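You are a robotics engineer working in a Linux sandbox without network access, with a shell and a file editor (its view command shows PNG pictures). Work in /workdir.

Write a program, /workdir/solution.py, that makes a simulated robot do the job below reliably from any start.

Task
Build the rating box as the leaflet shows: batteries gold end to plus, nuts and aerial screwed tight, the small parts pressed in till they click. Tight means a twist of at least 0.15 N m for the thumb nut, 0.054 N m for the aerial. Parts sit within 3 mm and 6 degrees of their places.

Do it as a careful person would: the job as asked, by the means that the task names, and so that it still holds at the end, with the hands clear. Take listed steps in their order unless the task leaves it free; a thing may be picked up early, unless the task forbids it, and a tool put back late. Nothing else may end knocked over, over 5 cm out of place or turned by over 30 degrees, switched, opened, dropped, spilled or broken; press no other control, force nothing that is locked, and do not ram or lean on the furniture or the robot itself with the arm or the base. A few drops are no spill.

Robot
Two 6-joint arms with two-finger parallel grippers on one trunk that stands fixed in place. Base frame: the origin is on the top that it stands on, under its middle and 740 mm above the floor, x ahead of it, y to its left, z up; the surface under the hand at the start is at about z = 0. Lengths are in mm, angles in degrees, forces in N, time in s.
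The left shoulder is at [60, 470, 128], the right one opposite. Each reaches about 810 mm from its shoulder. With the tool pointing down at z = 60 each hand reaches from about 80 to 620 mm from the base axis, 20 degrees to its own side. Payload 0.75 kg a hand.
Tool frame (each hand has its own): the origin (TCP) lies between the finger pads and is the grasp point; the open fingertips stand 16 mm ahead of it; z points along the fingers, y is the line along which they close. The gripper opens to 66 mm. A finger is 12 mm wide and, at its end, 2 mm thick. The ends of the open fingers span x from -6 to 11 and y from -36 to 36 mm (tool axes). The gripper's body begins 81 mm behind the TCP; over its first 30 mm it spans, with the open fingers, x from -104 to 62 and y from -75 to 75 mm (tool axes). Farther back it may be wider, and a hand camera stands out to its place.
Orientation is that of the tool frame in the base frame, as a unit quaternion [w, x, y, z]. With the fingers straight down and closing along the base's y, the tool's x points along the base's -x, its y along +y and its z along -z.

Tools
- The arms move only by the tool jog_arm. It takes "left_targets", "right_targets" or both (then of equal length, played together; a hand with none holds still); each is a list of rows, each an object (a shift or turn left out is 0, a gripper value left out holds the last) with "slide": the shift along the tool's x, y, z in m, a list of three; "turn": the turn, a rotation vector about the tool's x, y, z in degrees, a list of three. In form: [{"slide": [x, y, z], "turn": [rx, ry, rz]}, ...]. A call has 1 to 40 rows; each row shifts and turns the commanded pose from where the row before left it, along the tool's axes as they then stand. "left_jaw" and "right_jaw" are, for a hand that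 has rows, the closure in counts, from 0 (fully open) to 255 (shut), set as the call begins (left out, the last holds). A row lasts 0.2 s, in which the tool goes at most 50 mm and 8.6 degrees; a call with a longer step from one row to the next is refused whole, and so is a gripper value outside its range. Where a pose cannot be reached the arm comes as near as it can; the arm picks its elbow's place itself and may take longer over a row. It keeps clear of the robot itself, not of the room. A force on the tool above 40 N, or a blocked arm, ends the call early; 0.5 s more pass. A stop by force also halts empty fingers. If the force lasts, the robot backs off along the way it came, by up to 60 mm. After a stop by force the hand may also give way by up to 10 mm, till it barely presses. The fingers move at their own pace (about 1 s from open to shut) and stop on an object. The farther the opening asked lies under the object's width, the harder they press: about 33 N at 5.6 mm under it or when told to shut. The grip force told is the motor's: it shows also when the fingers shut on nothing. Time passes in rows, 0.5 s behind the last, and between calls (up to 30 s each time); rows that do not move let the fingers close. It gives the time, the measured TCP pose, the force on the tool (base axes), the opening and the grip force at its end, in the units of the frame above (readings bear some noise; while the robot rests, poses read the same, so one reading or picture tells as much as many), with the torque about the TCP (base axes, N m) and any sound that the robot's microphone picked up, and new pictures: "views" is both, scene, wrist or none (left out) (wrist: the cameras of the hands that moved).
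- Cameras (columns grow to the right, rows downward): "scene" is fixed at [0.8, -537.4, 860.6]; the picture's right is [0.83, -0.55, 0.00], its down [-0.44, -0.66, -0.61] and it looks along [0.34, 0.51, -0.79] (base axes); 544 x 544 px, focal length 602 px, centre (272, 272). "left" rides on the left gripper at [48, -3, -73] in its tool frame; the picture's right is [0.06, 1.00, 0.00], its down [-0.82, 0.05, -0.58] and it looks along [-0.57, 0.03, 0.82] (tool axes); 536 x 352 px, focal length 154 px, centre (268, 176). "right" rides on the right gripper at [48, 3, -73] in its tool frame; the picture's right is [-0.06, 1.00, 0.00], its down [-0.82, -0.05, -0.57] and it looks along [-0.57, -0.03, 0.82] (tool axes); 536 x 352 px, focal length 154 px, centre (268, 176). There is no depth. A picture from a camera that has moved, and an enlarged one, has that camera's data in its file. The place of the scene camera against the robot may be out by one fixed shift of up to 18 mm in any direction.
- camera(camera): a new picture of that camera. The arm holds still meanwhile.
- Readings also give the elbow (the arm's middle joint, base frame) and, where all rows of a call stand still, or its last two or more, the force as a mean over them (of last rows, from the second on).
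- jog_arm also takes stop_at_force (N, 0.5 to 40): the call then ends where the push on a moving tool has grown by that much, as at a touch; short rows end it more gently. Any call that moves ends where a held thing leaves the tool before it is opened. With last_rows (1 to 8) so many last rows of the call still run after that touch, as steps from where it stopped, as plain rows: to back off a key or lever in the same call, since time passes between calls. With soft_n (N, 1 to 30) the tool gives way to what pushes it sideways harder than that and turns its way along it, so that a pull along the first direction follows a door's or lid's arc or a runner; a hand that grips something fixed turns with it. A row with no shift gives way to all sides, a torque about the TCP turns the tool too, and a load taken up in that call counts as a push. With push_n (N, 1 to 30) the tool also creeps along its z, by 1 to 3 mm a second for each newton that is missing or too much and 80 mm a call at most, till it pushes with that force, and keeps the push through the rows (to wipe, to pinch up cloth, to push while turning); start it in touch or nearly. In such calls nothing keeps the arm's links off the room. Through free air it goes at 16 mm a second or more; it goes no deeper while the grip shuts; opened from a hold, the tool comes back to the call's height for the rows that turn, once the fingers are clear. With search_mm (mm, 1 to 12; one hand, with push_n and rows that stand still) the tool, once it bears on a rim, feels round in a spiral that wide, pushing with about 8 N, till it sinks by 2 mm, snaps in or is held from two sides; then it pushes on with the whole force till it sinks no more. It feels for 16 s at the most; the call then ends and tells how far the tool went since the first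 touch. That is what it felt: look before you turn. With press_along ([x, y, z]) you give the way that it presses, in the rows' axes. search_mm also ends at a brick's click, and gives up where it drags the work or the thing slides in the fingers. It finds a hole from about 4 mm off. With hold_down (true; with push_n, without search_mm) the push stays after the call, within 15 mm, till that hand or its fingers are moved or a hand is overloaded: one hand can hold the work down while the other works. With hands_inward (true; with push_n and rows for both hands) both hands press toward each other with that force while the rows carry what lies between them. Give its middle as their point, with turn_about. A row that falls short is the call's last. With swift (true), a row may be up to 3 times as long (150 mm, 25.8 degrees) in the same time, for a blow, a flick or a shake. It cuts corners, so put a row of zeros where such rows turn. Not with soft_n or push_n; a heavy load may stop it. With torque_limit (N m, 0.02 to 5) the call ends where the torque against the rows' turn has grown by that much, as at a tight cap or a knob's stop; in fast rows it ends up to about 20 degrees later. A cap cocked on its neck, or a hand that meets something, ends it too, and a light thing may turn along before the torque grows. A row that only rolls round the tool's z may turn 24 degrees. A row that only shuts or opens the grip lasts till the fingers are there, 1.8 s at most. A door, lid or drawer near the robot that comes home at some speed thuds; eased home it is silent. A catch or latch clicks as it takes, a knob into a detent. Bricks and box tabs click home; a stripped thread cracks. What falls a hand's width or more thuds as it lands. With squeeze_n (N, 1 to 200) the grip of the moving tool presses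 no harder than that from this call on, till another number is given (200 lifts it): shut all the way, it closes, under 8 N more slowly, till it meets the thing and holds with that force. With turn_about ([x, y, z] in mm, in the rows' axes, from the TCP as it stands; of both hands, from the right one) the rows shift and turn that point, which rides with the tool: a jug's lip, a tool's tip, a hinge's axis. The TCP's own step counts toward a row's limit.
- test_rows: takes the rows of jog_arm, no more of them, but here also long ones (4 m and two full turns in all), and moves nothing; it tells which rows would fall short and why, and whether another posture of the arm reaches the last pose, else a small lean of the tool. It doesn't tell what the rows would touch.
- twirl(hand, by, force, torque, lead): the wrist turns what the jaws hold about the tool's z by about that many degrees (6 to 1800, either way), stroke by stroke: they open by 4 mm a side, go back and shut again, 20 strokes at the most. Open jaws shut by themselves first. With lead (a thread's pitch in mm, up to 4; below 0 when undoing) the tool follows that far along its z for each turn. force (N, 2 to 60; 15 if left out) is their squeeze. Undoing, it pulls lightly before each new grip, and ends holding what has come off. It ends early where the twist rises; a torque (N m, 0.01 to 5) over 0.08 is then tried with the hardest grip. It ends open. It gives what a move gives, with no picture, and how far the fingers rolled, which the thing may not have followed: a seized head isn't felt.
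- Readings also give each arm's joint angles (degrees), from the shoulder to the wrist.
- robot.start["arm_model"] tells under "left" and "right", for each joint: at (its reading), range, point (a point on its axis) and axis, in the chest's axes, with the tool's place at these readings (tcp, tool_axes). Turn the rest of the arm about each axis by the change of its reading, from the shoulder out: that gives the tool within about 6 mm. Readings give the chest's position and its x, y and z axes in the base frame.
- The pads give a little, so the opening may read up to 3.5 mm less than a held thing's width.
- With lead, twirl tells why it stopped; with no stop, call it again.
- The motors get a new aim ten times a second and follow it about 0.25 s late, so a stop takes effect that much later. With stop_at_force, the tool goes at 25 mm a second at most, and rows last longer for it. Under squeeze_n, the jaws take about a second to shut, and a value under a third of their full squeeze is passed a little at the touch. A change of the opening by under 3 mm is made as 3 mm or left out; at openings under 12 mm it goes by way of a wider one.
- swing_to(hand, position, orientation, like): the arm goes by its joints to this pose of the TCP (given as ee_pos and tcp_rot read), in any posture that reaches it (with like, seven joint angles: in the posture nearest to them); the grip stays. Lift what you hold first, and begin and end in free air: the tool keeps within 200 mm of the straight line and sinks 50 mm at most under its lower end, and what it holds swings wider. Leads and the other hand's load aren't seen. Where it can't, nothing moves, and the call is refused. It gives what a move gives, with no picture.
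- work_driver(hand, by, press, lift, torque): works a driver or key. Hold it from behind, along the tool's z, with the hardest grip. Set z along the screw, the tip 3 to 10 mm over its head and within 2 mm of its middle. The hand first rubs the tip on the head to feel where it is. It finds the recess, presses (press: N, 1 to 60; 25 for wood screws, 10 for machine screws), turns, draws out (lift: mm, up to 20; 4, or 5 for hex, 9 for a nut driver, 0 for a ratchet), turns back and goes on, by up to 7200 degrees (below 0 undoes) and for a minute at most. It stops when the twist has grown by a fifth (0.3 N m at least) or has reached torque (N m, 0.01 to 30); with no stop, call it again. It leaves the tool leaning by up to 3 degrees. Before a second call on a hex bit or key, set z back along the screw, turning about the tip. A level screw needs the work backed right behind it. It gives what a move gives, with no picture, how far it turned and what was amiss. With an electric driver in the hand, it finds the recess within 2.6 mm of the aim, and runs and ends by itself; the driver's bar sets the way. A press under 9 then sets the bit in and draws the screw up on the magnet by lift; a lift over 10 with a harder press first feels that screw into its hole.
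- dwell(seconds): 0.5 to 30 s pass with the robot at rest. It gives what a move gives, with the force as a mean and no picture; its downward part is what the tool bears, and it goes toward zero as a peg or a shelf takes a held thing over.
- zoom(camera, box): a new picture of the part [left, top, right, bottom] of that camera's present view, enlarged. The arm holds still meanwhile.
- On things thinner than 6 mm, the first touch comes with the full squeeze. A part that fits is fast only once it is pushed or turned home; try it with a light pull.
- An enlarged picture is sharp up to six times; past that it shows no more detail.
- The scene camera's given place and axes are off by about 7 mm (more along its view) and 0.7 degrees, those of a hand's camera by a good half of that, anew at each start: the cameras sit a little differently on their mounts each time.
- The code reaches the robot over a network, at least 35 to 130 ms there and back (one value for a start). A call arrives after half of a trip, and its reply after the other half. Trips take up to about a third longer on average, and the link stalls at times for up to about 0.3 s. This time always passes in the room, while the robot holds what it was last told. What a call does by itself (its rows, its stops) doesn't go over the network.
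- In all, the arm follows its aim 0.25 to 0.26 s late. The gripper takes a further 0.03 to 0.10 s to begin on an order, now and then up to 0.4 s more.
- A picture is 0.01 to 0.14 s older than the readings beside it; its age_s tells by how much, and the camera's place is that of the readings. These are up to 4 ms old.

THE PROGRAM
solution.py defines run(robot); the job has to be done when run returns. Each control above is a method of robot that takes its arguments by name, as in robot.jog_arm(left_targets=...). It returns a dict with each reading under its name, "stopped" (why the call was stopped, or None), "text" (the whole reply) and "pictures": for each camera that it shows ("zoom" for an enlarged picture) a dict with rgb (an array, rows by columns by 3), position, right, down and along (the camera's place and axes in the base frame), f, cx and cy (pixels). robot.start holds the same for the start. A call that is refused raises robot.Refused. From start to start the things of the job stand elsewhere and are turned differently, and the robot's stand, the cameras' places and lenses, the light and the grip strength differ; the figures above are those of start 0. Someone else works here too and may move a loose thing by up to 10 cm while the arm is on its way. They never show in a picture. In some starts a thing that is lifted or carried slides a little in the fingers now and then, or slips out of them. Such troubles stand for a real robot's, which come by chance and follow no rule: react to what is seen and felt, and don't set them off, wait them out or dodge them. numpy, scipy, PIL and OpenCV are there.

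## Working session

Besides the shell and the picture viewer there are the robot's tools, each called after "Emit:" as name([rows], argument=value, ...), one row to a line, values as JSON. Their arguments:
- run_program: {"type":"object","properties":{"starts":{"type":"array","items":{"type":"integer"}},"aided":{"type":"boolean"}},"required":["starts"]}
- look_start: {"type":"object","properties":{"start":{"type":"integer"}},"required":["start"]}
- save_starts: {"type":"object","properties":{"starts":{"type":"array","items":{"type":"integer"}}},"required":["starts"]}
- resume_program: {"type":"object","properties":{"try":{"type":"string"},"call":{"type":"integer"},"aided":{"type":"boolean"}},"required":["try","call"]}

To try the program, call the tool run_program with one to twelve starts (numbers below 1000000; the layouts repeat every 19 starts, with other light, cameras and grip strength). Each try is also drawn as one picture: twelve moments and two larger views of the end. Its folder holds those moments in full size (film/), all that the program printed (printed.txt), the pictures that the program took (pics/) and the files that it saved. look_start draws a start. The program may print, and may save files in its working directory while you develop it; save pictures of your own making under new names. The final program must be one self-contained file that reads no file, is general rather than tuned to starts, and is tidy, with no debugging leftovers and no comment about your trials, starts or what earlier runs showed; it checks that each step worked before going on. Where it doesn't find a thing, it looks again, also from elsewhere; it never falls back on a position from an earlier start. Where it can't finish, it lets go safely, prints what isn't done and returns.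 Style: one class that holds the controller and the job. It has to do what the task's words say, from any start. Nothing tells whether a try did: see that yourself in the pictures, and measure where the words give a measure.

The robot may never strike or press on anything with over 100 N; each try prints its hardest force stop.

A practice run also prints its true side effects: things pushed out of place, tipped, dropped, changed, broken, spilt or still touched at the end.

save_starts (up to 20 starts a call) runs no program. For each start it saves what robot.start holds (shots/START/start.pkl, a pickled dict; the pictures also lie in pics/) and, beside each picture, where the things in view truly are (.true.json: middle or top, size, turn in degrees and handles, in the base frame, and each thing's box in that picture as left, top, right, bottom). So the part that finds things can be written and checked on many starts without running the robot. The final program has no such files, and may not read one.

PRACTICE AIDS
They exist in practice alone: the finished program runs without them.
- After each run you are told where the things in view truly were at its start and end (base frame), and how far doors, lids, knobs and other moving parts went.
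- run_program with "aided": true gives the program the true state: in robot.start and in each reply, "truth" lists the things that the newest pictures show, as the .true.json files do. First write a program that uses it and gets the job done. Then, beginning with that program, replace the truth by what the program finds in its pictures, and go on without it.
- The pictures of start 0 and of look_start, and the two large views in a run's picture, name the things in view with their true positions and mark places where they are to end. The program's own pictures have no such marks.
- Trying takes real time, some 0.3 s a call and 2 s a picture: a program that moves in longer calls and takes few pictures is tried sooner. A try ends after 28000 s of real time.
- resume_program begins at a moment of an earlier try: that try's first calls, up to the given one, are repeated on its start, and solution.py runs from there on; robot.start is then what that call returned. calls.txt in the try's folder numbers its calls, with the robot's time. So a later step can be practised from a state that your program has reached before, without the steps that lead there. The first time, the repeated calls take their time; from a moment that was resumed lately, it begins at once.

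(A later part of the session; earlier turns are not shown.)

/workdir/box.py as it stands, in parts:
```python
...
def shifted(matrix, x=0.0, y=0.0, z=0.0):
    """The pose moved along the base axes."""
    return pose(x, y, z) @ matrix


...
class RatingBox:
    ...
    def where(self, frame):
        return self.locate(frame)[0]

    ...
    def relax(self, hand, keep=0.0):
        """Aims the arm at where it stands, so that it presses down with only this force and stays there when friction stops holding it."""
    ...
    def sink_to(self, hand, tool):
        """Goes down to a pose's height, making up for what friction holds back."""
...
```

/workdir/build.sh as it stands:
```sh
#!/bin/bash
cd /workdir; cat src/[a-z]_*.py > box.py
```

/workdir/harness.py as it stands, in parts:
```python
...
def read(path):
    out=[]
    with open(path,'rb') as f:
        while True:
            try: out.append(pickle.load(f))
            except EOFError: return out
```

```bash
cd /workdir && cat src/h_handle.py
```

```text
    # ------------------------------------------------------------ taking and putting down

    def box_of(self, thing):
        return carry(self.where(thing), corners(*bounds(thing.shape)))

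    def close_look(self, hand, thing, margin):
        """Measures a thing on the table from near by, unless other things hide it from there."""
        before = self.snapshot()
        for shift, turn in ((2.5, 2), (10, 10)):
            self.loosen(thing, on_table(thing.kind, shift, turn) * np.array([1, 1, 0, 0, 0, 1]))
            picture = self.look_at(hand, self.box_of(thing), margin + shift)
            if self.track(picture, thing, 0.2):
                return
        self.restore(before)
        if self.track(picture, thing, 0.2 if thing.kind in LARGE else 0.6) == 0:
            self.lose(thing)
            raise RuntimeError(f"the {thing.kind} is not where it was")

    def sink_to(self, hand, tool):
        """Goes down to a pose's height, making up for what friction holds back."""
        self.send(hand, self.aims_along(hand, self.line_to(hand, tool)), pace=6)
        for _ in range(3):
            short = (self.where(hand) - tool)[2, 3]
            if short < 0.8 or self.arms[hand].force[2] > 5:
                break
            aim = shifted(tool_at(hand, self.arms[hand].aim), z=-short)
            self.send(hand, [joints_at(hand, aim, self.arms[hand].aim)], pace=3)

    def clasp(self, hand, thing, within=3.0):
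        """Shuts the fingers on a thing that lies between them. Gives whether they met it at its width."""
        arm, held = self.arms[hand], inverse(self.where(hand)) @ self.where(thing)
        span = span_of(thing.kind, inverse(held))
        self.set_jaws(hand, 0, rest=3)
        if arm.opening < 3 or abs(arm.opening - np.ptp(span) + 1.4) > within:
            self.set_jaws(hand, max(np.ptp(span), arm.opening) + JAW_SLACK, rest=2)
            return False
        self.put(thing, hand, shifted(held, y=-span.mean()), (1.2, 0.3, 1.0, 1, 1, 1.5))
        arm.load = thing
        return True

    def pick(self, thing, move):
        """Takes a thing from where it lies."""
        def over(lift):
            """The tool's pose so far above the grip, on the most upright way along which the fingers slide past the thing."""
            tool = self.where(thing) @ move.grip
            up = (0, 0, 1) - tool[2, 1] * tool[:3, 1]
            return shifted(tool, *lift * up / up[2])

        hand, narrow = move.hand, width_of(thing.kind, move.grip) + JAW_SLACK
        if thing.parent is not None:
            self.put(thing, None, move.start, LYING_LOOSE)
        thing.pose = thing.lay = move.start
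        thing.attempts.append((hand, over(0)[:3, :3]))
        above = min(self.box_of(thing)[:, 2].max() - carry(over(0), (0, 0, FINGERTIP))[2] + 6, 28)
        cramped = math.isinf(self.strain(hand, over(above), self.room(but=(thing,)), self.body(FULL_OPENING)))
        self.park(OTHER[hand])
        self.travel(hand, over(STANDOFF), opening=narrow if cramped else FULL_OPENING)
        self.close_look(hand, thing, 22)
        self.settle(hand, over(above), 2.0)
        self.close_look(hand, thing, 8)
        self.settle(hand, over(above), 0.6, opening=narrow)
        self.sink_to(hand, over(0))
        if not self.clasp(hand, thing):
            thing.decoys.append(middle_of(thing.shape, thing.pose))
            self.lose(thing, fell=thing.kind in LARGE and thing.pose[2, 2] < 0.995)
            raise RuntimeError(f"the fingers missed the {thing.kind}")
        cloud = carry(self.where(thing), bulk_of(thing.shape))
        self.rise(hand, np.clip((self.room()[2][cells_of(cloud)] - cloud[:, 2]).max() + 20, STANDOFF, 2 * STANDOFF), pace=15)

    def tool_for(self, thing, goal):
        """The tool's pose that brings the held thing to a goal."""
        return goal @ inverse(thing.pose)

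    def check_grip(self, picture, thing):
        """Measures how a thing sits in the fingers: much as before, unless it fits far better as having turned or slid."""
        before = self.snapshot()
        options = [(0.0, before)]
        for handicap, deviations in ((0.0, (0.7, 0.1, 0.7, 0.3, 0.7, 0.3)), (0.15, (0.7, 0.1, 0.7, 0.5, 12, 0.5)), (0.4, (4, 0.3, 4, 1, 8, 1))):
            if cheapest(options)[0] < 2 * handicap - 1.1:
                break
            self.loosen(thing, deviations, (0, 0, HOLDS[thing.kind][0]))
            if thing.kind == "lens" and thing.pose[2, 2] < 0:  # the outline of its dome does not tell how it leans
                self.pin(slice(thing.slot.start + 3, thing.slot.stop))
            options.append((handicap - (self.track(picture, thing, 0.1) or 0), self.snapshot()))
            self.restore(before)
        self.restore(cheapest(options)[1])

    def let_go(self, hand, thing, parent, placed, deviations):
        """Opens the fingers and comes to rest above the thing."""
        above = shifted(self.where(hand), z=30)
        self.relax(hand, 5 * (parent is not None and thing.kind in CLICKING))  # a light pull would undo the click
        self.arms[hand].load = None
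        self.put(thing, parent, placed, deviations)
        slack = 16 if parent is self.board else 9  # a finger that rubs on its way up would lift the board
        self.set_jaws(hand, self.arms[hand].opening + slack, rest=2)
        self.anchor(hand)
        self.rise(hand, 30, pace=10)
        if norm((self.where(hand) - above)[:2, 3]) > 6:
            self.settle(hand, above, 3)

    def set_down(self, hand, thing, goal):
        """Puts the held thing on the table."""
        self.travel(hand, shifted(self.tool_for(thing, goal), z=STANDOFF))
        self.check_grip(self.look_at(hand, self.box_of(thing)), thing)
        self.settle(hand, shifted(self.tool_for(thing, goal), z=10), 2)
        self.press(hand, 4, 10)
        self.let_go(hand, thing, None, shifted(goal, *(self.where(thing) - goal)[:2, 3]), on_table(thing.kind, 3, 3))
        self.rise(hand, bounds(thing.shape)[1][2])

    def receive(self, taker, thing, grip):
        """Closes in on a thing that the other hand holds out. Pictures tell where it is sideways, and a touch how far off."""
        def close_in(back, doubt):
            self.loosen(thing, (doubt, doubt, 0, 0, 0, 0))
            if not self.track(self.look_at(taker, self.box_of(thing), 4 + 3 * doubt, 5), thing, 0.2):
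                raise RuntimeError(f"the {taker} camera does not show the {thing.kind}")
            self.settle(taker, self.where(thing) @ grip @ pose(z=-back), 0.8 + back / 20)

        close_in(35, 10)
        close_in(20, 2)
        self.set_jaws(taker, 0, rest=3)
        self.send(taker, [], rest=14, push_n=4)
        tip = carry(inverse(self.where(thing)) @ self.where(taker), (3, 0, FINGERTIP))
        thing.pose = thing.pose @ pose(z=tip[2] - bounds(thing.shape)[1][2])
        self.arms[taker].lead = np.zeros(6)
        self.anchor(taker)
        self.glide(taker, self.line_to(taker, self.where(taker) @ pose(z=-15)), pace=8)
        self.set_jaws(taker, FULL_OPENING, rest=3)
        close_in(4, 2)
        close_in(0, 1)
        if not self.clasp(taker, thing, 1.5):
            raise RuntimeError(f"the {taker} hand missed the {thing.kind}")

    def hand_over(self, giver, thing):
        """Passes a thing that is held by its foot to the other hand, which takes it by its head."""
        taker = OTHER[giver]
        grips = [pose(rz=heading(inverse(thing.pose)) + turn) @ upright_grip(thing.kind) for turn in (90, -90)]
        placed, grip = self.meeting(giver, inverse(thing.pose), grips)
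        for hand, tool in ((giver, self.tool_for(thing, placed)), (taker, placed @ grip @ pose(z=-70))):
            self.travel(hand, pointing_down(270, SIDE[hand] * 200, 260))
            self.travel(hand, tool, opening=FULL_OPENING if hand == taker else None)
        self.check_grip(self.look_at(giver, self.box_of(thing)), thing)
        before = self.snapshot()
        thing.cover = finger_blocks(self.arms[giver].opening, thing.pose)
        try:
            overlap = max(block.high[2] for block in thing.cover) - carry(grip, (0, 0, FINGERTIP))[2]
            if overlap > 9 + 1.2 * (width_of(thing.kind, grip) - 16):
                raise RuntimeError(f"the {thing.kind} sits too deep in the fingers")
            self.receive(taker, thing, shifted(grip, z=np.clip(overlap - 4, 0, 2.5)))
        except RuntimeError:
            thing.cover = []
            self.restore(before)
            self.set_jaws(taker, FULL_OPENING, rest=3)
            self.back_away(taker)
            if self.holder(thing):
                self.put_aside(thing)
            raise
        thing.cover, held = [], thing.pose
        self.restore(before)
        self.put(thing, taker, held, (1.5, 0.3, 2.5, 0, 0, 0))
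        self.arms[giver].load = None
        self.set_jaws(giver, FULL_OPENING, rest=3)
        self.back_away(giver)
        self.travel(taker, pointing_down(240, SIDE[taker] * 300, 260))
        self.check_grip(self.look_at(taker, self.box_of(thing), zoom=4), thing)

    def put_aside(self, thing):
        """Puts a held thing on free table."""
        hand, room = self.holder(thing), self.room()
        best = cheapest(self.placing(thing, hand, inverse(thing.pose), stop, room) for stop in self.stopovers(thing, self.where(thing), room))
        if math.isinf(best[0]):
            raise RuntimeError(f"there is no room to put the {thing.kind} down")
        self.set_down(hand, thing, best[1])

    def back_away(self, hand):
        self.glide(hand, self.line_to(hand, self.where(hand) @ pose(z=-60)), pace=15)
        self.park(hand)

    # ------------------------------------------------------------ fitting

    def offset(self, thing, base, seat):
        """How far a thing is from its seat, along the base axes, and how far it leans."""
        placed, goal = self.where(thing), self.where(base) @ seat
        axis = 2 if thing.kind in ROUND else slice(3)
        return (placed - goal)[:3, 3], math.degrees(np.abs(placed - goal)[:3, axis].max())

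    def measure_base(self, picture, base):
        """Measures the box, which may have shifted on the table."""
        root = self.root(base)
        for shift, turn in ((0.4, 0.1), (8, 3)):
            self.loosen(root, (shift, shift, 0, 0, 0, turn))
            if self.track(picture, base, 0.05) != 0:
                return
        root.last_pose, self.box_adrift = self.where(root), True
        raise RuntimeError(f"the {base.kind} is not where it was")

    def rehearse(self, thing, move):
        """Measures the chassis from the pose in which the hand will hide it with this thing."""
        hand, chassis = move.hand, self.chassis
        tool = shifted(move.goal @ move.grip, z=ENTRIES[thing.kind][0] + 3.5)
        on_chassis = inverse(self.where(chassis)) @ tool
        self.park(OTHER[hand])
        self.travel(hand, shifted(tool, z=STANDOFF), opening=FULL_OPENING)
        for within in (None, 3, 2):
            if within:
                self.settle(hand, self.where(chassis) @ on_chassis, within)
            self.measure_base(self.look_at(hand, carry(self.where(hand), [(60, 0, 50), (-150, 0, 50)]), 36, 2), chassis)
        self.rehearsal = hand, self.arms[hand].q, inverse(self.where(hand)) @ self.where(chassis)
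        self.rise(hand, STANDOFF)

    def recall(self):
        """Puts the estimate of the chassis where the rehearsal saw it."""
        (hand, q, seen), self.rehearsal = self.rehearsal, None
        arm = self.arms[hand]
        now, arm.q = arm.q, q
        self.chassis.pose = self.where(hand) @ seen
        arm.q = now

    def sight(self, hand, thing, base, seat):
        """Measures the held thing, and what it goes onto, in one picture."""
        around = carry(self.where(base) @ seat, corners((-20, -20, 0), (20, 20, 0)))
        ahead = carry(self.where(hand), [(70, 0, 40), (3, 0, 12), (-20, 0, 16)])
        picture = self.look_at(hand, np.vstack([ahead, around]), 3, 2.0)
        self.check_grip(picture, thing)
        if thing is not self.hood:
            self.measure_base(picture, base)

    def hover(self, hand, thing, base, seat, within, aside=(0, 0)):
        """Brings the held thing to just above its seat."""
        tool = shifted(self.tool_for(thing, self.where(base) @ seat), *aside, ENTRIES[thing.kind][0] + 3.5)
        self.settle(hand, tool, within, bounds(thing.shape)[1][0])

    def gauge(self, hand, thing, base, seat):
        """Sees the offset and lean of a thing while it is pressed and the arm flexes; the estimate stays as it is."""
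        before, felt = self.snapshot(), self.offset(thing, base, seat)[0]
        self.loosen(self.root(base), (1, 1, 3, 0.3, 0.3, 0.2))
        self.sight(hand, thing, base, seat)
        seen, lean = self.offset(thing, base, seat)
        self.restore(before)
        return np.append(seen[:2], max(seen[2], felt[2])), lean  # either height errs on the low side

    def push_in(self, hand, thing, base, seat, search):
        """Sets the held thing down on its place and pushes it in. Gives whether it is in, and how far off it first touched."""
        rim, rest = ENTRIES[thing.kind]
        low = min((rim + rest) / 2, rim - 2.5, rest + 5)
        surely_low = SURELY_IN.get(thing.kind, low)
        farthest = 10 if thing is self.hood else 4  # under the hood the chassis may shift unseen

        def measure(limit):
            miss, lean = (np.zeros(3), 0) if self.clicked else self.gauge(hand, thing, base, seat)
            return miss, -3 < miss[2] < limit and norm(miss[:2]) < farthest and lean < 9

        self.press(hand, 5, 11)
        first, entered = measure(surely_low)
        caught = entered
        if not entered and norm(first[:2]) < search + 1:
            caught = "it sank" in (self.press(hand, 8, rows=2, search_mm=search)["stopped"] or "")
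            miss, entered = measure(low if caught else surely_low)
            caught |= thing.kind in ROUND and norm(miss[:2]) < 2
        if thing.kind in CLICKING and (entered or caught):
            for force in (10, 15, 20):
                if not self.clicked:
                    self.press(hand, force)
            entered = self.clicked if thing.kind == "radio" else measure(surely_low)[1]  # the radio hides its own plug
        return entered, first

    def insert(self, hand, thing, base, seat):
        """Sets the held thing into its place, with a new look and aim after each miss. Gives whether it went in."""
        self.travel(hand, shifted(self.tool_for(thing, self.where(base) @ seat), z=STANDOFF))
        self.sight(hand, thing, base, seat)
        self.hover(hand, thing, base, seat, 2.5)
        if self.rehearsal:
            self.recall()
        aside, self.clicked = np.zeros(2), False
        for search in (5, 6, 8) if thing is self.hood else (2.5, 2.5, 3, 3, 4):
            self.sight(hand, thing, base, seat)
            self.hover(hand, thing, base, seat, 0.6, aside)
            before = self.offset(thing, base, seat)[0]
            entered, miss = self.push_in(hand, thing, base, seat, search)
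            if entered:
                return True
            aside = 0.7 * np.clip(before - miss, -1.5, 1.5)[:2]
            self.relax(hand)
            self.rise(hand, max(ENTRIES[thing.kind][0] + 6 - self.offset(thing, base, seat)[0][2], 6), pace=6)
        self.rise(hand, STANDOFF)
        return False

    def inspect(self, hand, thing, base, seat):
        """Measures a thing that was let go in its place, if need be from farther off. Gives its offset and lean."""
        for last in (False, False, True):
            if last:
                self.rise(hand, 15 + bounds(thing.shape)[1][2] / 2)
                self.glide(hand, self.line_to(hand, self.where(hand) @ pose(x=15)), pace=10)
            picture = self.look_at(hand, self.box_of(thing), 25, 2.5)
            if thing is self.hood:
                self.loosen(self.chassis, (3, 3, 0, 0, 0, 0.5))
            else:
                self.measure_base(picture, base)
            if self.track(picture, thing, 0.1):
                return self.offset(thing, base, seat)
            self.loosen(thing, (2.5, 2.5, 2.5, 7, 7, 3))
        self.lose(thing, fell=True)
        raise RuntimeError(f"the {thing.kind} did not stay in its place")

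    def thumb(self, hand, thing, force):
        """Presses on the highest part of a thing with the shut fingertips."""
        placed = self.where(thing)
        ends = [(0, 0, -14), (0, 0, 14)] if thing.kind == "battery" else [(0, 0, bounds(thing.shape)[1][2])]
        point = max(carry(placed, ends), key=lambda each: each[2]) + (0, 0, 7 * (thing.kind == "battery"))
        tool = self.where(hand)
        tool = shifted(tool, *point - carry(tool, (3.5, 0, FINGERTIP)))
        self.set_jaws(hand, 0, rest=2)
        self.settle(hand, shifted(tool, z=6), 1.0)
        for each in (8, force):
            self.press(hand, each)
        self.relax(hand)
        self.rise(hand, 20, pace=10)
        self.set_jaws(hand, 3 * JAW_SLACK, rest=2)

    def secure(self, hand, thing, base, seat):
        """Sees to it that a thing which was let go in its place sits right."""
        for force in (20, 30, None):
            miss, lean = self.inspect(hand, thing, base, seat)
            highest, steepest = (2.3, 3) if thing is self.board else (3, 8 if self.clicked else 4.5)
            sits = norm(miss[:2]) < 2.5 and miss[2] < highest and lean < steepest
            if sits and (self.clicked or thing.kind not in CLICKING or not force):
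                self.put(thing, base, seat, (0.2, 0.2, 0.2, 0.1, 0.1, 0.05))
                thing.fitted, thing.seen_from = True, (hand, inverse(self.where(base)) @ self.where(hand))
                if thing is self.hood:
                    thing.shape = SHAPES["closed box"]
                return
            if norm(miss[:2]) > 4 or thing.kind not in CLICKING or not force:
                break
            self.thumb(hand, thing, force)
            self.put(thing, base, seat, JUST_SET)
        self.put(thing, None, self.where(thing), LYING_LOOSE)
        raise RuntimeError(f"the {thing.kind} does not sit right")

    def look_over(self, thing):
        """Checks that a part which lies loose in its place has stayed there, from where it was seen to sit right."""
        base, seat = next(step[1:] for step in self.begun if step[0] is thing)
        hand, tool = thing.seen_from
        self.park(OTHER[hand])
        self.travel(hand, shifted(self.where(base) @ tool, z=30), opening=FULL_OPENING)
        self.measure_base(self.look_at(hand, self.box_of(thing), 25, 2.5), base)
        self.settle(hand, self.where(base) @ tool, 3)
        thing.fitted = False
        self.put(thing, base, seat, (1, 1, 3, 4, 4, 2))
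        self.secure(hand, thing, base, seat)

    def roll_range(self, hand):
        """How far the wrist can roll back and forth from where it is, with the hand clear of everything."""
        tool, room, points = self.where(hand), self.room(), gripper_points(30)
        ends = []
        for turns in np.outer((-1, 1), np.arange(20, 111, 10)):
            clouds = np.array([carry(tool @ pose(rz=turn), points[points[:, 2] < -60]) for turn in turns])
            free = (clearance(room, clouds, 10) >= 8) & (np.abs(self.arms[hand].q[5] - SIDE[hand] * turns) < 155)
            ends.append(turns[max(np.append(free, False).argmin() - 1, 0)])
        return ends

    def run_down(self, hand, thing, opening, by):
        """Turns a thing on its thread, stroke by stroke, till it resists. Gives how far it was turned."""
        arm, (twist, pitch, step) = self.arms[hand], THREADS[thing.kind]
        start, end = self.roll_range(hand)[::int(np.sign(by))]
        middle, turned, at = arm.q[5], 0, 0
        while abs(turned) < abs(by):
            stopped = self.roll(hand, end - at, step, 0, torque_limit=0.05 + twist / 3 if by > 0 else 1.0)
            stroke = SIDE[hand] * (middle - arm.q[5]) - at
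            turned, at = turned + stroke, at + stroke
            if stopped or arm.opening < opening - 14:
                break
            self.send(hand, [joints_at(hand, tool_at(hand, arm.aim) @ pose(z=pitch * stroke / 360), arm.aim)], opening=opening)
            self.roll(hand, start - at, 22, opening)
            at = start
        self.set_jaws(hand, opening, rest=3)
        self.roll(hand, -at, 22, opening)
        return turned

    def tighten(self, hand, thing, opening):
        """Turns a thing on in small steps while the wrist feels the twist. Gives the highest twist that it held."""
        def felt_after_step(jaws):
            self.roll(hand, 2.5, 2.5, jaws)
            return self.arms[hand].torque[2]

        self.roll(hand, -20, 22, opening)
        friction = np.mean([felt_after_step(opening) for _ in range(4)])
        felt, twist = [felt_after_step(0), felt_after_step(0)], 0
        while len(felt) < 10 and twist < THREADS[thing.kind][0] + 0.06:
            felt.append(felt_after_step(0))
            twist = max(twist, np.mean(felt[-3:]) - friction)
        self.set_jaws(hand, opening, rest=3)
        return twist

    def screw(self, hand, thing, base, seat, height):
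        """Turns a thing that stands on its thread till it is down and tight, centring the fingers anew for each bout."""
        enough, pitch, _ = THREADS[thing.kind]
        grip = pose(rz=heading(inverse(self.where(base) @ seat) @ self.where(hand)) + 180) @ upright_grip(thing.kind)
        opening = width_of(thing.kind, grip) + 8
        resisted, stuck = False, 0
        self.arms[hand].load = None
        self.put(thing, base, shifted(seat, z=height), (0.3, 0.3, 1, 0.5, 0.5, 0))
        for bout in range(12):
            twist, turned, before = 0, 0, height
            self.relax(hand)
            if resisted and height < 2:
                twist, resisted = self.tighten(hand, thing, opening), False
            else:
                by = -500 if stuck == 2 else 1300
                turned = self.run_down(hand, thing, opening, by)
                resisted = 0 <= turned < by
            self.put(thing, base, shifted(seat, z=max(height - pitch * turned / 360, 0)), (0.3, 0.3, 1, 0.5, 0.5, 0))
            self.loosen(self.root(base), (1.5, 1.5, 0, 0, 0, 0.5))
            self.anchor(hand)
            self.glide(hand, self.line_to(hand, shifted(self.where(thing) @ grip, z=16)), pace=6)
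            height = max(self.inspect(hand, thing, base, seat)[0][2], 0)
            if twist > enough + (0.045 if bout < 5 else 0.025) and height < 2:
                thing.fitted = True
                self.rise(hand, bounds(thing.shape)[1][2], pace=10)
                return
            stuck = (stuck + 1) % 3 if height > max(before - 0.7, 2) else 0
            self.settle(hand, self.where(thing) @ grip, 0.6)
        raise RuntimeError(f"the {thing.kind} does not get tight")

    def come_back(self, hand, thing, base, seat, grip):
        """Returns to a thing that was left in its place before it was made fast, and finishes with it."""
        self.put(thing, base, shifted(seat, z=2), (0.4, 0.4, 3, 0.5, 0.5, 0.1))
        self.park(OTHER[hand])
        self.travel(hand, shifted(self.where(thing) @ grip, z=70), opening=width_of(thing.kind, grip) + 9)
        for above in (50, 25):
            self.settle(hand, shifted(self.where(thing) @ grip, z=above), 1.5)
            height = max(self.inspect(hand, thing, base, seat)[0][2], 0)
        if thing.kind in THREADS:
            self.settle(hand, self.where(thing) @ grip, 0.6)
            self.screw(hand, thing, base, seat, height)
        else:
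            self.secure(hand, thing, base, seat)
```

```bash
cd /workdir && cat src/e_motion.py
```

```text
    # ------------------------------------------------------------ moving

    def take_in(self, reply):
        """Keeps a reply's readings and what was heard, and notices when a held thing is gone."""
        for hand, arm in self.arms.items():
            arm.q, arm.opening = read_joints(hand, reply), reply[hand + "_opening"]
            arm.force, arm.torque = np.array(reply[hand + "_wrist_force"]), np.array(reply[hand + "_wrist_torque"])
        heard = str(reply.get("heard"))
        self.clicked = (self.clicked or "snap" in heard) and "pop" not in heard
        for hand, arm in self.arms.items():
            thing = arm.load
            if thing is not None and (arm.opening < 3 or f"({hand} hand): the held thing left" in str(reply["stopped"])):
                self.lose(thing, fell=True)
                raise RuntimeError(f"the {thing.kind} slipped out of the fingers")
        return reply

    def joints_for(self, hand, tool, near=None):
        """The readings at which the tool truly has this pose."""
        q = joints_at(hand, shifted(tool, *-self.arms[hand].errors[18:]), near)
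        if q is None:
            raise RuntimeError("a pose is out of reach")
        return q - self.bend(hand, q)

    def anchor(self, hand, trust=1.0):
        """Reckons from the readings what the arm is being told, when it touches nothing."""
        self.arms[hand].aim = self.arms[hand].aim + trust * (self.bearing(hand) - self.arms[hand].aim)

    def aims_along(self, hand, path):
        """What to tell the joints so that, despite weight and friction, they pass these readings."""
        arm = self.arms[hand]
        aims = []
        for before, q in zip([arm.q] + path, path):
            arm.lead = np.clip(arm.lead + (q - before) / 0.25, -1, 1)
            aims.append(q - SAG * weight_torques(hand, q) + FRICTION * arm.lead)
        return aims

    def send(self, hand, aims, pace=45.0, rest=1, opening=None, **options):
        """Commands an arm through these aims, at so many mm a row."""
        arm = self.arms[hand]
        rows = []
        for aim in aims:
            rows += rows_between(hand, arm.aim, aim, pace)
            arm.aim = aim
        rows += [{}] * rest
        if opening is not None:
            options[hand + "_jaw"] = jaw_counts(opening)
        for first in range(0, len(rows), 40):
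            reply = self.take_in(self.robot.jog_arm(**{hand + "_targets": rows[first:first + 40]}, **options))
            if reply["stopped"]:
                break
        return reply

    def drift(self, hand, aims, trust=1.0, **options):
        """Commands an arm through these aims in free air."""
        reply = self.send(hand, aims, **options)
        self.anchor(hand, trust)
        if reply["stopped"]:
            raise RuntimeError(f"the {hand} arm was stopped: {reply['stopped']}")

    def glide(self, hand, path, **options):
        """Moves through free air along these readings."""
        self.drift(hand, self.aims_along(hand, path), **options)

    def line_to(self, hand, tool):
        """Readings along a straight way to a pose."""
        start = self.where(hand)
        change = np.concatenate([tool[:3, 3] - start[:3, 3], turn_of(tool[:3, :3] @ start[:3, :3].T)])
        count = 1 + int(norm(change[:3]) / 25 + norm(change[3:]) / 8)
        return [self.joints_for(hand, displaced(start, change * (step + 1) / count), self.arms[hand].q) for step in range(count)]

    def rise(self, hand, by, **options):
        """Goes straight up by so much, or as far as the arm reaches."""
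        while by > 15 and joints_at(hand, shifted(self.where(hand), z=by + 10)) is None:
            by -= 5
        goal = shifted(self.where(hand), z=by)
        for _ in range(3):
            self.glide(hand, self.line_to(hand, goal), **options)
            if (goal - self.where(hand))[2, 3] < 4 + by / 8:
                return

    def set_jaws(self, hand, opening, **options):
        return self.send(hand, [], opening=opening, **options)

    def settle(self, hand, tool, within=0.9, reach=10.0, **options):
        """Comes down onto a pose from above, again and again till it is there. A turn counts as it does at this reach."""
        arm = self.arms[hand]
        for attempt in range(14):
            goal, above = (self.joints_for(hand, shifted(tool, z=lift), arm.q) for lift in (0, 10))
            arm.lead = np.clip((goal - above) / 0.25, -1, 1)
            top, end = (q - SAG * weight_torques(hand, q) for q in (above, goal))
            shake = [top - FRICTION * (arm.lead - swing * (1 - np.abs(arm.lead))) for swing in (2.2, 2.2, -1.6, -1.6, 1.05, 1.05)]
            self.drift(hand, shake + [end + FRICTION * arm.lead], trust=0.7 if attempt else 1.0, pace=8, **options)
            now = self.where(hand)
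            miss = np.append((now - tool)[:3, 3] * (1, 1, 0.3), math.radians(turn_of(now @ inverse(tool))[2]) * reach)
            if norm(miss) < within * (1 + attempt / 12):
                return
            if arm.force[2] > 20:
                raise RuntimeError(f"the {hand} hand has come down on something")
        if norm(miss) > 8:
            raise RuntimeError(f"the {hand} hand does not get to its place")

    def bearing(self, hand, force=(0, 0, 0), torque=(0, 0, 0)):
        """What the joints have to be told for the tool to bear this load where it stands."""
        arm = self.arms[hand]
        effects = joint_effects(hand, arm.q)
        loads = np.degrees(effects[:3]).T @ force / 1000 + effects[3:].T @ torque
        return arm.q - SAG * weight_torques(hand, arm.q) + FRICTION * arm.lead - GIVE * loads

    def press(self, hand, force, rows=8, **options):
        """Pushes down with this force. Before a firm push the joints are told how far they will give, so that it bears straight."""
        arm = self.arms[hand]
        aims = [self.bearing(hand, (0, 0, force))] if force >= 10 else []
        down = -tool_at(hand, (aims + [arm.aim])[0])[2, :3]
        reply = self.send(hand, aims, pace=3, rest=rows, push_n=force, press_along=down.tolist(), **options)
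        if reply["stopped"] or "search_mm" in options:
            arm.aim = self.bearing(hand, arm.force, arm.torque)
        else:
            told, felt = (tool_at(hand, q) for q in (arm.aim, self.bearing(hand, (0, 0, max(arm.force[2], 0)))))
            arm.aim = joints_at(hand, shifted(told, z=(felt - told)[2, 3]), arm.aim)
        return reply

    def relax(self, hand, keep=0.0):
        """Aims the arm at where it stands, so that it presses down with only this force and stays there when friction stops holding it."""
        arm = self.arms[hand]
        arm.lead = np.zeros(6)
        for _ in range(3):
            self.send(hand, [self.bearing(hand, (0, 0, keep))], pace=10, rest=2)
            if norm(arm.force - (0, 0, keep)) < 4 + keep / 2:
                return
            arm.aim = self.bearing(hand, arm.force, arm.torque)

    def roll(self, hand, by, step, opening, **options):
        """Sets the fingers, and then rolls the wrist by so many degrees a row. Gives whether it was stopped."""
        arm = self.arms[hand]
        count = math.ceil(abs(by) / step)
        rows = [{}] * 2 + [{"turn": [0, 0, by / count]} for _ in range(count)]
        reply = self.take_in(self.robot.jog_arm(**{hand + "_targets": rows, hand + "_jaw": jaw_counts(opening)}, **options))
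        arm.aim = arm.q if reply["stopped"] else arm.aim - (0, 0, 0, 0, 0, SIDE[hand] * by)
        return bool(reply["stopped"])

    def room(self, but=()):
        """Height maps of all that stands on the table, widened by each of GAPS."""
        standing = [thing for thing in self.known() if not self.holder(self.root(thing)) and all(thing is not each for each in but)]
        heights = height_map(self.fixtures + [(thing.shape, self.where(thing)) for thing in standing])
        heights[cells_of(np.array([self.wall, 0]))[0]:] = 900
        return [widened(heights, gap) for gap in GAPS]

    def body(self, opening, load=None, grip=None):
        """Points on a hand and what it holds, in the tool's frame, and the headroom that each needs."""
        points = gripper_points(opening)
        margins = 0.1 * (FINGERTIP - points[:, 2])
        if load is not None:
            points = np.vstack([points, carry(grip, bulk_of(load.shape))])
        return points, np.concatenate([margins, np.zeros(len(points) - len(margins))])

    def travel(self, hand, tool, **options):
        """Goes to a pose in free air, over whatever stands in between; gently if no way is surely free."""
        arm = self.arms[hand]
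        goal = self.joints_for(hand, tool)
        room = self.room()
        points, margins = self.body(arm.opening, arm.load, arm.load and arm.load.pose)

        def gap(one, two, headroom):
            steps = np.linspace(one, two, 3 + int(np.abs(two - one).max() / 1.5))
            clouds = np.array([carry(shifted(tool_at(hand, q + self.bend(hand, q)), *arm.errors[18:]), points) for q in steps])
            return clearance(room, clouds, margins + headroom).min()

        ways = []
        for back, fold in ((0, 0), (4, 0), (8, 0), (14, 3), (20, 8), (28, 20), (36, 36)):
            ends = [np.clip(q + (0, -back, fold, 0, back - fold, 0), JOINT_LOW, JOINT_HIGH) for q in (arm.q, goal)]
            merit = min(gap(*ends, 22), 14 + 5 * min(gap(arm.q, ends[0], 0), gap(ends[1], goal, 0), 2))
            ways.append((merit - 0.05 * back, ends + [goal] if back else [goal]))
            if merit == GAPS[-1]:
                break
        merit, way = max(ways, key=lambda option: option[0])
        if merit < 0:
            options["stop_at_force"] = 20
        self.glide(hand, way, **options)

    def park(self, hand):
        side = SIDE[hand]
        goal = pointing_down(230, side * 430, 250)
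        if norm((self.where(hand) - goal)[:3, 3]) > 40:
            self.travel(hand, goal)
```

```bash
cd /workdir && cat src/i_job.py
```

```text
    # ------------------------------------------------------------ the job

    def advance(self, thing, base, seat):
        """Makes the next move that brings a thing nearer to its seat."""
        if self.box_adrift:
            self.find(self.chassis)
        if thing.pose is None:
            self.find(thing)
        move = self.plan(thing, self.where(base) @ seat)
        hand = move.hand
        target = inverse(self.where(base)) @ move.goal if move.final else None
        if not self.holder(thing):
            miss, lean = self.offset(thing, base, seat)
            there = norm(miss[:2]) < 7 and lean < 10 if thing.kind in THREADS else thing is self.hood and norm(miss) < 3 and lean < 3
            if move.final and (there or thing.parent is base):
                self.come_back(hand, thing, base, target, move.grip)
                return
            on_chassis = (np.abs(inverse(self.where(self.chassis)) @ self.where(thing))[:2, 3] < (200, 60)).all()
            self.rehearsal = None
            if move.final and thing.kind in ("board", "hood") and not on_chassis:
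                if thing is self.hood:
                    self.look_over(self.board)
                self.rehearse(thing, move)
            self.pick(thing, move)
            if on_chassis and thing is self.hood:
                self.put_aside(thing)
                return
        if move.goal is None:
            self.hand_over(hand, thing)
        elif not move.final:
            self.set_down(hand, thing, move.goal)
            del thing.attempts[-1:]
        elif not self.insert(hand, thing, base, target):
            self.put_aside(thing)
            self.lose(thing)
            raise RuntimeError(f"the {thing.kind} would not go in")
        elif thing.kind in THREADS:
            self.screw(hand, thing, base, target, ENTRIES[thing.kind][1])
        else:
            self.let_go(hand, thing, base, target, (0.4, 0.4, 1, 0.3, 0.3, 0.1) if thing is self.hood else JUST_SET)
            self.secure(hand, thing, base, target)

    def back_off(self, hand):
        """Lifts a hand clear of whatever it may be touching."""
        self.anchor(hand)
        if self.where(hand)[2, 3] < 130:
            self.send(hand, self.aims_along(hand, self.line_to(hand, shifted(self.where(hand), z=40))), pace=15)
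            self.anchor(hand)

    def install(self, kind, base, seat):
        """Does one step of the leaflet, starting over from the present state after each setback."""
        spare = [thing for thing in self.things if thing.kind == kind and not thing.fitted]
        goal = (self.where(base) @ seat)[:3, 3]
        thing = min(spare, key=lambda each: math.inf if each.pose is None else norm(self.where(each)[:3, 3] - goal))
        self.begun.append((thing, base, seat))
        troubled = []
        for _ in range(14):
            try:
                while troubled:
                    self.back_off(troubled.pop())
                self.advance(*next(step for step in self.begun if not step[0].fitted))
            except (RuntimeError, self.robot.Refused) as setback:
                print(f"{kind}: {setback}")
                troubled = list(SIDE)
            if thing.fitted:
                return
        raise RuntimeError(f"the {kind} could not be fitted")

    def leave(self, hand):
        """Puts down what the hand holds, on free table or else right below it, and takes the hand out of the way."""
        thing = self.arms[hand].load
        try:
            self.back_off(hand)
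            if thing is not None:
                self.put_aside(thing)
        except (RuntimeError, self.robot.Refused):
            if self.arms[hand].load is not None:
                self.anchor(hand)
                for _ in range(4):
                    self.press(hand, 4, 25)
                self.let_go(hand, thing, None, self.where(thing), (3, 3, 3, 5, 5, 5))
        self.park(hand)

    def run(self):
        try:
            for hand in SIDE:
                self.calibrate(hand)
            self.survey()
            for kind, base, seat in STEPS:
                self.install(kind, getattr(self, base), seat)
        except (RuntimeError, self.robot.Refused) as failure:
            print(f"Giving up: {failure}")
        for hand in SIDE:
            try:
                self.leave(hand)
            except (RuntimeError, self.robot.Refused) as failure:
                print(f"The {hand} hand is not parked: {failure}")
        missing = [thing.kind for thing in self.things[1:] if not thing.fitted]
        print(f"Not fitted: {', '.join(missing)}." if missing else "The rating box is built.")


def run(robot):
    RatingBox(robot).run()
```

```bash
cd /workdir && python - <<'E'
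p='src/h_handle.py'
s=open(p).read()
old="""            twist, turned, before = 0, 0, height
            self.relax(hand)
"""
new="""            twist, turned, before, level = 0, 0, height, self.where(hand)[2, 3]
            self.relax(hand)
            lift = self.where(hand)[2, 3] - level
            if lift > 1.5:  # a thing that is lifted off its thread would jam or fall
                self.sink_to(hand, shifted(self.where(hand), z=-lift))
"""
assert old in s
open(p,'w').write(s.replace(old,new))
E
./build.sh; cp box.py solution.py; python -c "import solution" && diff box.py /tmp/box_072.py; cp box.py /tmp/box_077.py; cat dev/devbox.py; cat runs/072_start109/calls.txt | sed -n 740,760p | cut -c1-220
```

```text
2174c2174
<             twist, turned, before, level = 0, 0, height, self.where(hand)[2, 3]
---
>             twist, turned, before = 0, 0, height
2176,2178d2175
<             lift = self.where(hand)[2, 3] - level
<             if lift > 1.5:  # a thing that is lifted off its thread would jam or fall
<                 self.sink_to(hand, shifted(self.where(hand), z=-lift))
"""dev only: logging subclass, checkpoints"""
import sys; sys.path[:0]=['/workdir']
import re, pickle, os, time, traceback
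from box import *
from harness import Log
from PIL import Image, ImageDraw
def overlay(b,pic,things=None,text=''):
    im=(255*(pic.rgb.clip(0,255)/255)**.75).astype(np.uint8)
    im[cv2.morphologyEx(pic.free.astype(np.uint8),cv2.MORPH_GRADIENT,np.ones((2,2)))>0]=(0,200,255)
    eye=pic.camera[:3,3]
    for t in things or b.known():
        W=b.where(t); L=outline(t.shape,carry(inverse(W),eye),max(.3,3*norm(W[:3,3]-eye)/pic.focus)); P=carry(W,L[:,:3])
        if not len(P) or not in_view(pic,P).any(): continue
        r,c,i=pixel_at(pic.free,project(pic,P[~b.blocked(pic,P,t,W)])); im[r[i],c[i]]=(255,0,255)
    im=Image.fromarray(im); ImageDraw.Draw(im).text((3,3),text,fill=(255,255,0)); return im
KIND={'rating box chassis':'chassis','circuit board':'board','rating box hood':'hood','radio module':'radio','thumb nut':'nut','volume knob':'knob','lamp lens':'lens'}
kind_of=lambda n:KIND.get(n,n.split()[0])
class Dev(RatingBox):
    npic=0; keep=False; truth=()
    def __getstate__(s): return {k:v for k,v in s.__dict__.items() if k not in('robot','pic')}
    def log(s,*a):
        with open('log.txt','a') as f: print(s.robot.n,*a,file=f)
    def save(s,name):
        s.calls=s.robot.n; pickle.dump(s,open(name+'.pkl','wb')); s.log('SAVED',name)
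    def take_in(s,reply):
        s.reply=reply
        if reply['stopped'] or reply.get('heard') or 'strokes' in reply: s.log('REPLY',reply['stopped'],reply.get('heard'),reply.get('fingers rolled',''))
        r=super().take_in(reply)
        return r
    def shoot(s,hand,box=None):
        reply = s.robot.zoom(camera=hand, box=box) if box else s.robot.camera(camera=hand)
        s.truth=reply.get('truth',()); s.npic+=1
        s.pic=s.develop(hand, next(iter(reply["pictures"].values()))); s.pic.n=s.npic; s.pic.notes=''
        s.draw(s.pic); return s.pic
    def draw(s,pic): os.makedirs('ov',exist_ok=True); overlay(s,pic,text=f'{pic.n} {pic.hand} {pic.notes}').save(f'ov/{pic.n:03d}.jpg',quality=88)
    def match(s,*a): s.lastmatch=r=super().match(*a); return r
    def track(s,pic,thing,*a,**k):
        before=s.against_camera(pic,thing)[0]; before=inverse(pic.camera)@before; s.lastshare=None
        r=super().track(pic,thing,*a,**k)
        if r is not None:
            after=s.against_camera(pic,thing)[0]; d=twist_of(inverse(pose(*after[:3,3]))@after@inverse(pic.camera@before)@pose(*after[:3,3]))
            s.log(f' pic{pic.n} {thing.kind} {bool(r)} score {s.lastmatch.score:.2f} share {s.lastmatch.share:.2f} moved',d.round(1))
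            pic.notes+=f' {thing.kind}:{int(bool(r))}'; s.draw(pic)
            if s.keep and norm((after-pic.camera)[:3,3])<260:
                os.makedirs('tr',exist_ok=True); pickle.dump((SimpleNamespace(rgb=pic.rgb.astype(np.float16),free=pic.free,focus=pic.focus,centre=pic.centre,camera=pic.camera.copy()),after,thing.parent if isinstance(thing.parent,str) else None),open(f'tr/{pic.n:03d}_{thing.kind}.pkl','wb'))
        return r
    def glide(s,hand,path,**k):
        if 'stop_at_force' in k: s.log('GENTLE',hand,s.where(hand)[:3,3].round(),'->',tool_at(hand,path[-1])[:3,3].round(),[f.name for f in traceback.extract_stack() if 'box.py' in f.filename and 'devbox' not in f.filename][-4:])
        super().glide(hand,path,**k)
    def check_grip(s,pic,th):
        p=th.pose; super().check_grip(pic,th); d=twist_of(th.pose@inverse(p)); m=carry(th.pose,(0,0,HOLDS[th.kind][0]))-carry(p,(0,0,HOLDS[th.kind][0]))
        if norm(m)>2 or norm(d[3:])>3: s.log('SLID',th.kind,m.round(1),d[3:].round(),'pic',pic.n,'tilt',round(math.degrees(math.acos(min(1,abs(s.where(th)[2,2]))))),'true',[t['tilt'] for t in s.truth if kind_of(t['name'])==th.kind])
    def settle(s,hand,tool,*a,**k):
        n=s.robot.n; r=super().settle(hand,tool,*a,**k); W=s.where(hand)
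        s.log(' settle',s.robot.n-n,(W-tool)[:3,3].round(1),turn_of(W@inverse(tool)).round(1)); return r
    cur=None
    def truez(s,th):
        T=[t for t in s.truth if kind_of(t['name'])==th.kind and norm(np.subtract(t['centre'],s.where(th)[:3,3])[:2])<30] if th.pose is not None else []
        return [(t['centre'][2],t['tilt']) for t in T]
    def off(s):
        if not s.cur or len(s.cur)!=3: return ''
        th,base,seat=s.cur
        if th.pose is None or s.root(base).pose is None: return 'lost'
        G=s.where(base)@seat; W=s.where(th); C=s.where(s.chassis)[:3,:3]
        return f'off {(C.T@(W-G)[:3,3]).round(1)} lean {s.offset(th,base,seat)[1]:.1f}'
    def plan(s,thing,*a,**k):
        t=time.time(); m=super().plan(thing,*a,**k); G=m.goal
        s.log(f'PLAN {thing.kind} {m.hand} cost {m.cost:.1f} final {m.final} from',m.start[:3,3].round(),'to',None if G is None else G[:3,3].round(),f'pitch {math.degrees(math.acos(min(1,-(m.start@m.grip)[2,2]))):.0f} {time.time()-t:.0f}s'); s.move=m; return m
    def clasp(s,hand,thing,*a):
        r=super().clasp(hand,thing,*a); s.log(f'CLASP {thing.kind} {r} open {s.arms[hand].opening} pad',carry(thing.pose,(0,0,HOLDS[thing.kind][0])).round(1)); return r
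    drops=hdrops=(); span=(0.2,0.6)
    def weigh(s,pictures,th):
        z=th.pose[2,3]; t0=th.pose[2,2]; r=super().weigh(pictures,th); deg=lambda c:round(math.degrees(math.acos(np.clip(c,-1,1))))
        s.log('WEIGH',f'z {z:.0f} tilt {deg(t0)} ->',middle_of(th.shape,th.pose).round(),deg(th.pose[2,2]),round(r,2)); return r
    def travel(s,hand,tool,**k):
        th=s.arms[hand].load
        if th is None or s.step not in s.drops: return super().travel(hand,tool,**k)
        s.drops=[d for d in s.drops if d!=s.step]; rb=s.robot; key=hand+'_targets'; n=np.random.default_rng(rb.n).integers(2,6)
        class Once:
            def __getattr__(_,a): return getattr(rb,a)
            def jog_arm(_,**kw):
                s.robot=rb; rows=kw[key]; n=max(2,int(len(rows)*np.random.default_rng(rb.n).uniform(*s.span))-2); rb.jog_arm(**{key:rows[:n]}); r=rb.jog_arm(**{key:rows[n:n+2]+[{}]*3,hand+'_jaw':0}); s.take_in(r); s.lose(th,True); s.setbacks=getattr(s,'setbacks',0)-1
                s.log('DROPPED',th.kind,'from',th.last_pose[:3,3].round()); raise RuntimeError('dropped')
        s.robot=Once(); super().travel(hand,tool,**k)
    def find(s,th):
        n=s.npic
        try: super().find(th)
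        finally:
            T=[(t['centre'],t['tilt']) for t in s.robot.camera(camera='scene').get('truth',[])+list(s.truth) if kind_of(t['name'])==th.kind]
            s.log('FOUND',th.kind,None if th.pose is None else (middle_of(th.shape,s.where(th)).round().tolist(),round(math.degrees(math.acos(np.clip(s.where(th)[2,2],-1,1))))),f'pics {n+1}-{s.npic}','true',sorted(set(map(str,T))))
    def sightings(s,pictures,wanted,astray,tries):
        r=super().sightings(pictures,wanted,astray,tries)
        if astray:
            o={}
            for a,k,p in r: o.setdefault((round(math.degrees(math.acos(np.clip(p[2,2],-1,1)))),tuple((middle_of(SHAPES[k],p)/(30,30,20)).round())),(round(float(a),2),middle_of(SHAPES[k],p).round().astype(int).tolist()))
            s.log('SIGHTED' if tries==1 else 'EXAMINE',[p.n for p in pictures],[(v[0],k[0],v[1]) for k,v in o.items()][:4])
        return r
    def insert(s,hand,thing,base,seat):
        s.cur=thing,base,seat; r=super().insert(hand,thing,base,seat); return r
    def hover(s,hand,thing,base,seat,within,*a):
        super().hover(hand,thing,base,seat,within,*a)
        if within>1 and s.step in s.hdrops:
            s.hdrops=[d for d in s.hdrops if d!=s.step]; g=np.random.default_rng(s.robot.n+int(s.arms[hand].q[0]*10)); far=g.random()<.5
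            d=np.append(g.normal(0,7 if far else 1.5,2),g.uniform(0,25) if far else 0); W=s.where(hand)
            if far: s.rise(hand,d[2]+3)
            s.glide(hand,s.line_to(hand,shifted(W,*d)@pose(rz=g.normal(0,2 if far else .3))),pace=8)
            s.lose(thing,True); s.set_jaws(hand,s.arms[hand].opening+8,rest=3); s.setbacks=getattr(s,'setbacks',0)-1
            s.log('DROPPED',thing.kind,'off',d.round()); raise RuntimeError('dropped')
        if within<1: s.log('HOVER',s.off(),'pad',carry(thing.pose,(0,0,HOLDS[thing.kind][0])).round(1),'q',s.arms[hand].q.round(),'truetilt',[t['tilt'] for t in s.truth if kind_of(t['name'])==thing.kind])
    def gauge(s,*a):
        m=super().gauge(*a); s.log('GAUGE',(s.where(s.chassis)[:3,:3].T@m[0]).round(1),f'lean {m[1]:.0f} pic',s.npic,'true',s.truez(a[1])); return m
    def press(s,hand,force,rows=8,**k):
        r=super().press(hand,force,rows,**k)
        s.log(f'PUSH {force} {"search" if "search_mm" in k else ""}',s.off(),'F',s.arms[hand].force,'open',s.arms[hand].opening,'click' if s.clicked else '',*re.findall(r'since the first touch.*',r['text'])); return r
    def receive(s,taker,thing,grip):
        z=thing.pose[2,3]; s.log('RECEIVE held',thing.pose[:3,3].round(1),'grip z',grip[2,3].round(1)); 
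        try: super().receive(taker,thing,grip)
        finally: s.log('RECEIVED',thing.parent,s.lastheld)
    def loosen(s,thing,d,*a):
        if getattr(thing,'cover',0): s.lastheld=thing.pose[:3,3].round(1); s.log(' held',s.lastheld)
        super().loosen(thing,d,*a)
    lastheld=None
    def set_down(s,hand,thing,goal):
        s.cur=None; s.log('SETDOWN',thing.kind,goal[:3,3].round()); super().set_down(hand,thing,goal)
    def let_go(s,hand,thing,*a):
        W=s.where(hand); z=s.where(thing)[2,3]; super().let_go(hand,thing,*a); s.log('LETGO z',round(z,1),'rose',(s.where(hand)-W)[:3,3].round(1))
    def inspect(s,hand,thing,base,seat):
        r=super().inspect(hand,thing,base,seat); s.log('INSPECT',s.off(),'pic',s.npic,'true',s.truez(thing)); return r
    def look_over(s,th):
        s.log('LOOKOVER'); s.cur=next(x for x in s.begun if x[0] is th); super().look_over(th)
    def roll(s,hand,by,step,opening,**k):
        r=super().roll(hand,by,step,opening,**k); s.felt=getattr(s,'felt',[])+[s.arms[hand].torque[2]]; return r
    def run_down(s,hand,*a):
        s.felt=[]; W=s.where(hand); r=super().run_down(hand,*a); s.log('RUNDOWN',round(r),np.array(s.felt),'from z',W[2,3].round(1),'drift',(s.where(hand)-W)[:3,3].round(1)); return r
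    def tighten(s,hand,*a):
        s.felt=[]; W=s.where(hand); r=super().tighten(hand,*a); s.log('TIGHTEN',round(r,3),np.array(s.felt),'from z',W[2,3].round(1),'drift',(s.where(hand)-W)[:3,3].round(1)); return r
    def advance(s,*a):
        try: super().advance(*a)
        except (RuntimeError,s.robot.Refused):
            s.setback(); raise
    def setback(s):
        s.log('SETBACK',traceback.format_exc().strip().split('\n')[-1],[f.name for f in traceback.extract_tb(sys.exc_info()[2]) if 'box.py' in f.filename and 'devbox' not in f.filename][2:]); s.setbacks=getattr(s,'setbacks',0)+1
        s.save(f'setback{s.robot.n}')
        if s.setbacks>s.patience: raise SystemError('too many setbacks')
    patience=6; stop=99
    def install(s,kind,base,seat):
        i=sum(t.fitted for t in s.things)
        if i>=s.stop: raise SystemError('stop')
        s.step=i; s.cur=None
        if s.skip: s.setbacks=0
        s.log(f'STEP {i} {kind}')
        try: super().install(kind,base,seat)
        except SystemError:
            if not s.skip or kind in('board','hood'): raise
            for h in SIDE: s.leave(h)
            th=[t for t in s.things if t.kind==kind and not t.fitted][0]; th.fitted=True; s.log('SKIPPED',kind)
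        s.log('TRUE',tell(s,kind)); s.save(f'done{i}')
    skip=False; step=-1
    def survey(s):
        super().survey(); s.log('SURVEY gains',[round(float(a.red_gain),2) for a in s.arms.values()],'leaflet',len(s.fixtures)>3,'missing',[t.kind for t in s.things if t.pose is None]); s.save('surveyed')
def refresh(b):
    vars(b).setdefault("wall",b.fixtures[3][1][0,3]+LEAFLET_DEPTH if len(b.fixtures)>3 else 860)
    b.fixtures[:3]=[(SHAPES["mast"], pose())] + [(SHAPES["arm base"], pose(*at[:2])) for at in SHOULDER.values()]
    for a in b.arms.values(): vars(a).setdefault('red_gain',1.0)
    for t in b.things:
        t.shape=SHAPES['closed box' if t.kind=='hood' and t.fitted else t.kind]; vars(t).setdefault('attempts',[]); vars(t).setdefault("lay",pose())
    return b
def resume(robot,path):
    b=pickle.load(open('/workdir/runs/'+path+'.pkl','rb')); b.robot=Log(robot); b.robot.n=b.calls; open('offset','w').write(str(b.calls)); b.setbacks=0
    vars(b).setdefault('rehearsal',None); vars(b).setdefault('box_adrift',False); b.clicked=False
    for a in b.arms.values(): vars(a).setdefault('torque',np.zeros(3))
    for t in b.things:
        vars(t).setdefault("cover",[]); vars(t).setdefault("lay",pose()); vars(t).setdefault("decoys",[]); vars(t).setdefault('last_pose',pose(*vars(t).get('last_place',(300,0,0)))); vars(t).setdefault('fell',False)
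    for t in b.things: vars(t).setdefault('seen_from',None)
    if b.board.fitted and b.board.seen_from is None:
        best=min((b.strain(h,shifted(b.where(b.board)@pose(rz=r)@upright_grip('board'),z=30),b.room(),b.body(66)),h,r) for h in SIDE for r in (0,180))
        b.board.seen_from=best[1],b.board.pose@pose(rz=best[2],z=30)@upright_grip('board')
    vars(b).setdefault('begun',[(t,t.parent,t.pose) for t in b.things if t.fitted]); b.begun=[x for x in b.begun if x[0].fitted]
    return refresh(b)
def tell(b,*kinds):
    """true pose of things relative to the true chassis"""
    T=b.robot.camera(camera='scene').get('truth',[])+list(b.truth)
    T=list({(t['name'],round(t['centre'][0]/9),round(t['centre'][1]/9)):t for t in T[::-1]}.values())
    ch=[t for t in T if 'chassis' in t['name']]
    if not ch: return ''
    C=pose(*ch[-1]['centre'][:2],0,rz=ch[-1]['yaw']); s=f"chassis {ch[-1]['centre'][:2]} {ch[-1]['yaw']}"
    for t in T:
        if kind_of(t['name']) in kinds and abs(carry(inverse(C),t['centre'])[1])<40: s+=f" | {kind_of(t['name'])} {carry(inverse(C),t['centre']).round()} yaw {wrap(t['yaw']-heading(C)):.0f} tilt {t['tilt']}"
    return s
def go(robot,path=None,**k):
    t0=time.time(); c0=time.process_time(); b=resume(robot,path) if path else Dev(Log(robot)); vars(b).update(k)
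    try:
        if path:
            if 'setback' in path:
                for h in list(SIDE)[::-1]: b.back_off(h)
            for kind,base,seat in STEPS[sum(t.fitted for t in b.things):]: b.install(kind,getattr(b,base),seat)
            for h in SIDE: b.park(h)
        else: b.run()
    except SystemError: pass
    except Exception: b.log("CRASH",traceback.format_exc()[-700:])
    b.log('END',sum(t.fitted for t in b.things),'fitted, setbacks',getattr(b,'setbacks',0),'pics',b.npic,f'wall {time.time()-t0:.0f} robot {b.robot.t:.0f} cpu {time.process_time()-c0:.0f}'); b.log('FINAL',tell(b,*KINDS[1:]))
def auto(robot,paths,**k):
    """resume whichever checkpoint has this moment's time"""
    for p in paths:
        run=p.split('/')[0]; n=pickle.load(open('/workdir/runs/'+p+'.pkl','rb')).calls
        off=int(open(f'/workdir/runs/{run}/offset').read()) if 0 else 0
        t=float(open(f'/workdir/runs/{run}/calls.txt').read().split('\n')[n-1].split()[1])
        if abs(t-robot.start.get('time_s',t if 'time_s' not in robot.start and len(paths)==1 else -9))<.3: return go(robot,p,**k)
        if 'time_s' not in robot.start:
            b=pickle.load(open('/workdir/runs/'+p+'.pkl','rb'))
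            T=[x for x in robot.start.get('truth',[]) if 'chassis' in x['name']]
            if T and norm(np.subtract(T[0]['centre'][:2],b.where(b.chassis)[:2,3]))<15: return go(robot,p,**k)
    print('no match',list(robot.start))
740 1725.2 s jog_arm
741 1726.7 s jog_arm
742 1728.6 s jog_arm
743 1733.2 s jog_arm
744 1733.3 s zoom
745 1737.5 s jog_arm
746 1740.7 s jog_arm
747 1740.7 s zoom
748 1744.3 s jog_arm
749 1747.1 s jog_arm
750 1747.2 s zoom
751 1749.0 s jog_arm
752 1754.3 s jog_arm
753 1755.5 s jog_arm
754 1757.8 s jog_arm
755 1764.0 s jog_arm
756 1766.0 s jog_arm
757 1768.0 s jog_arm
758 1769.2 s jog_arm
759 1769.2 s zoom
760 1769.9 s zoom
```

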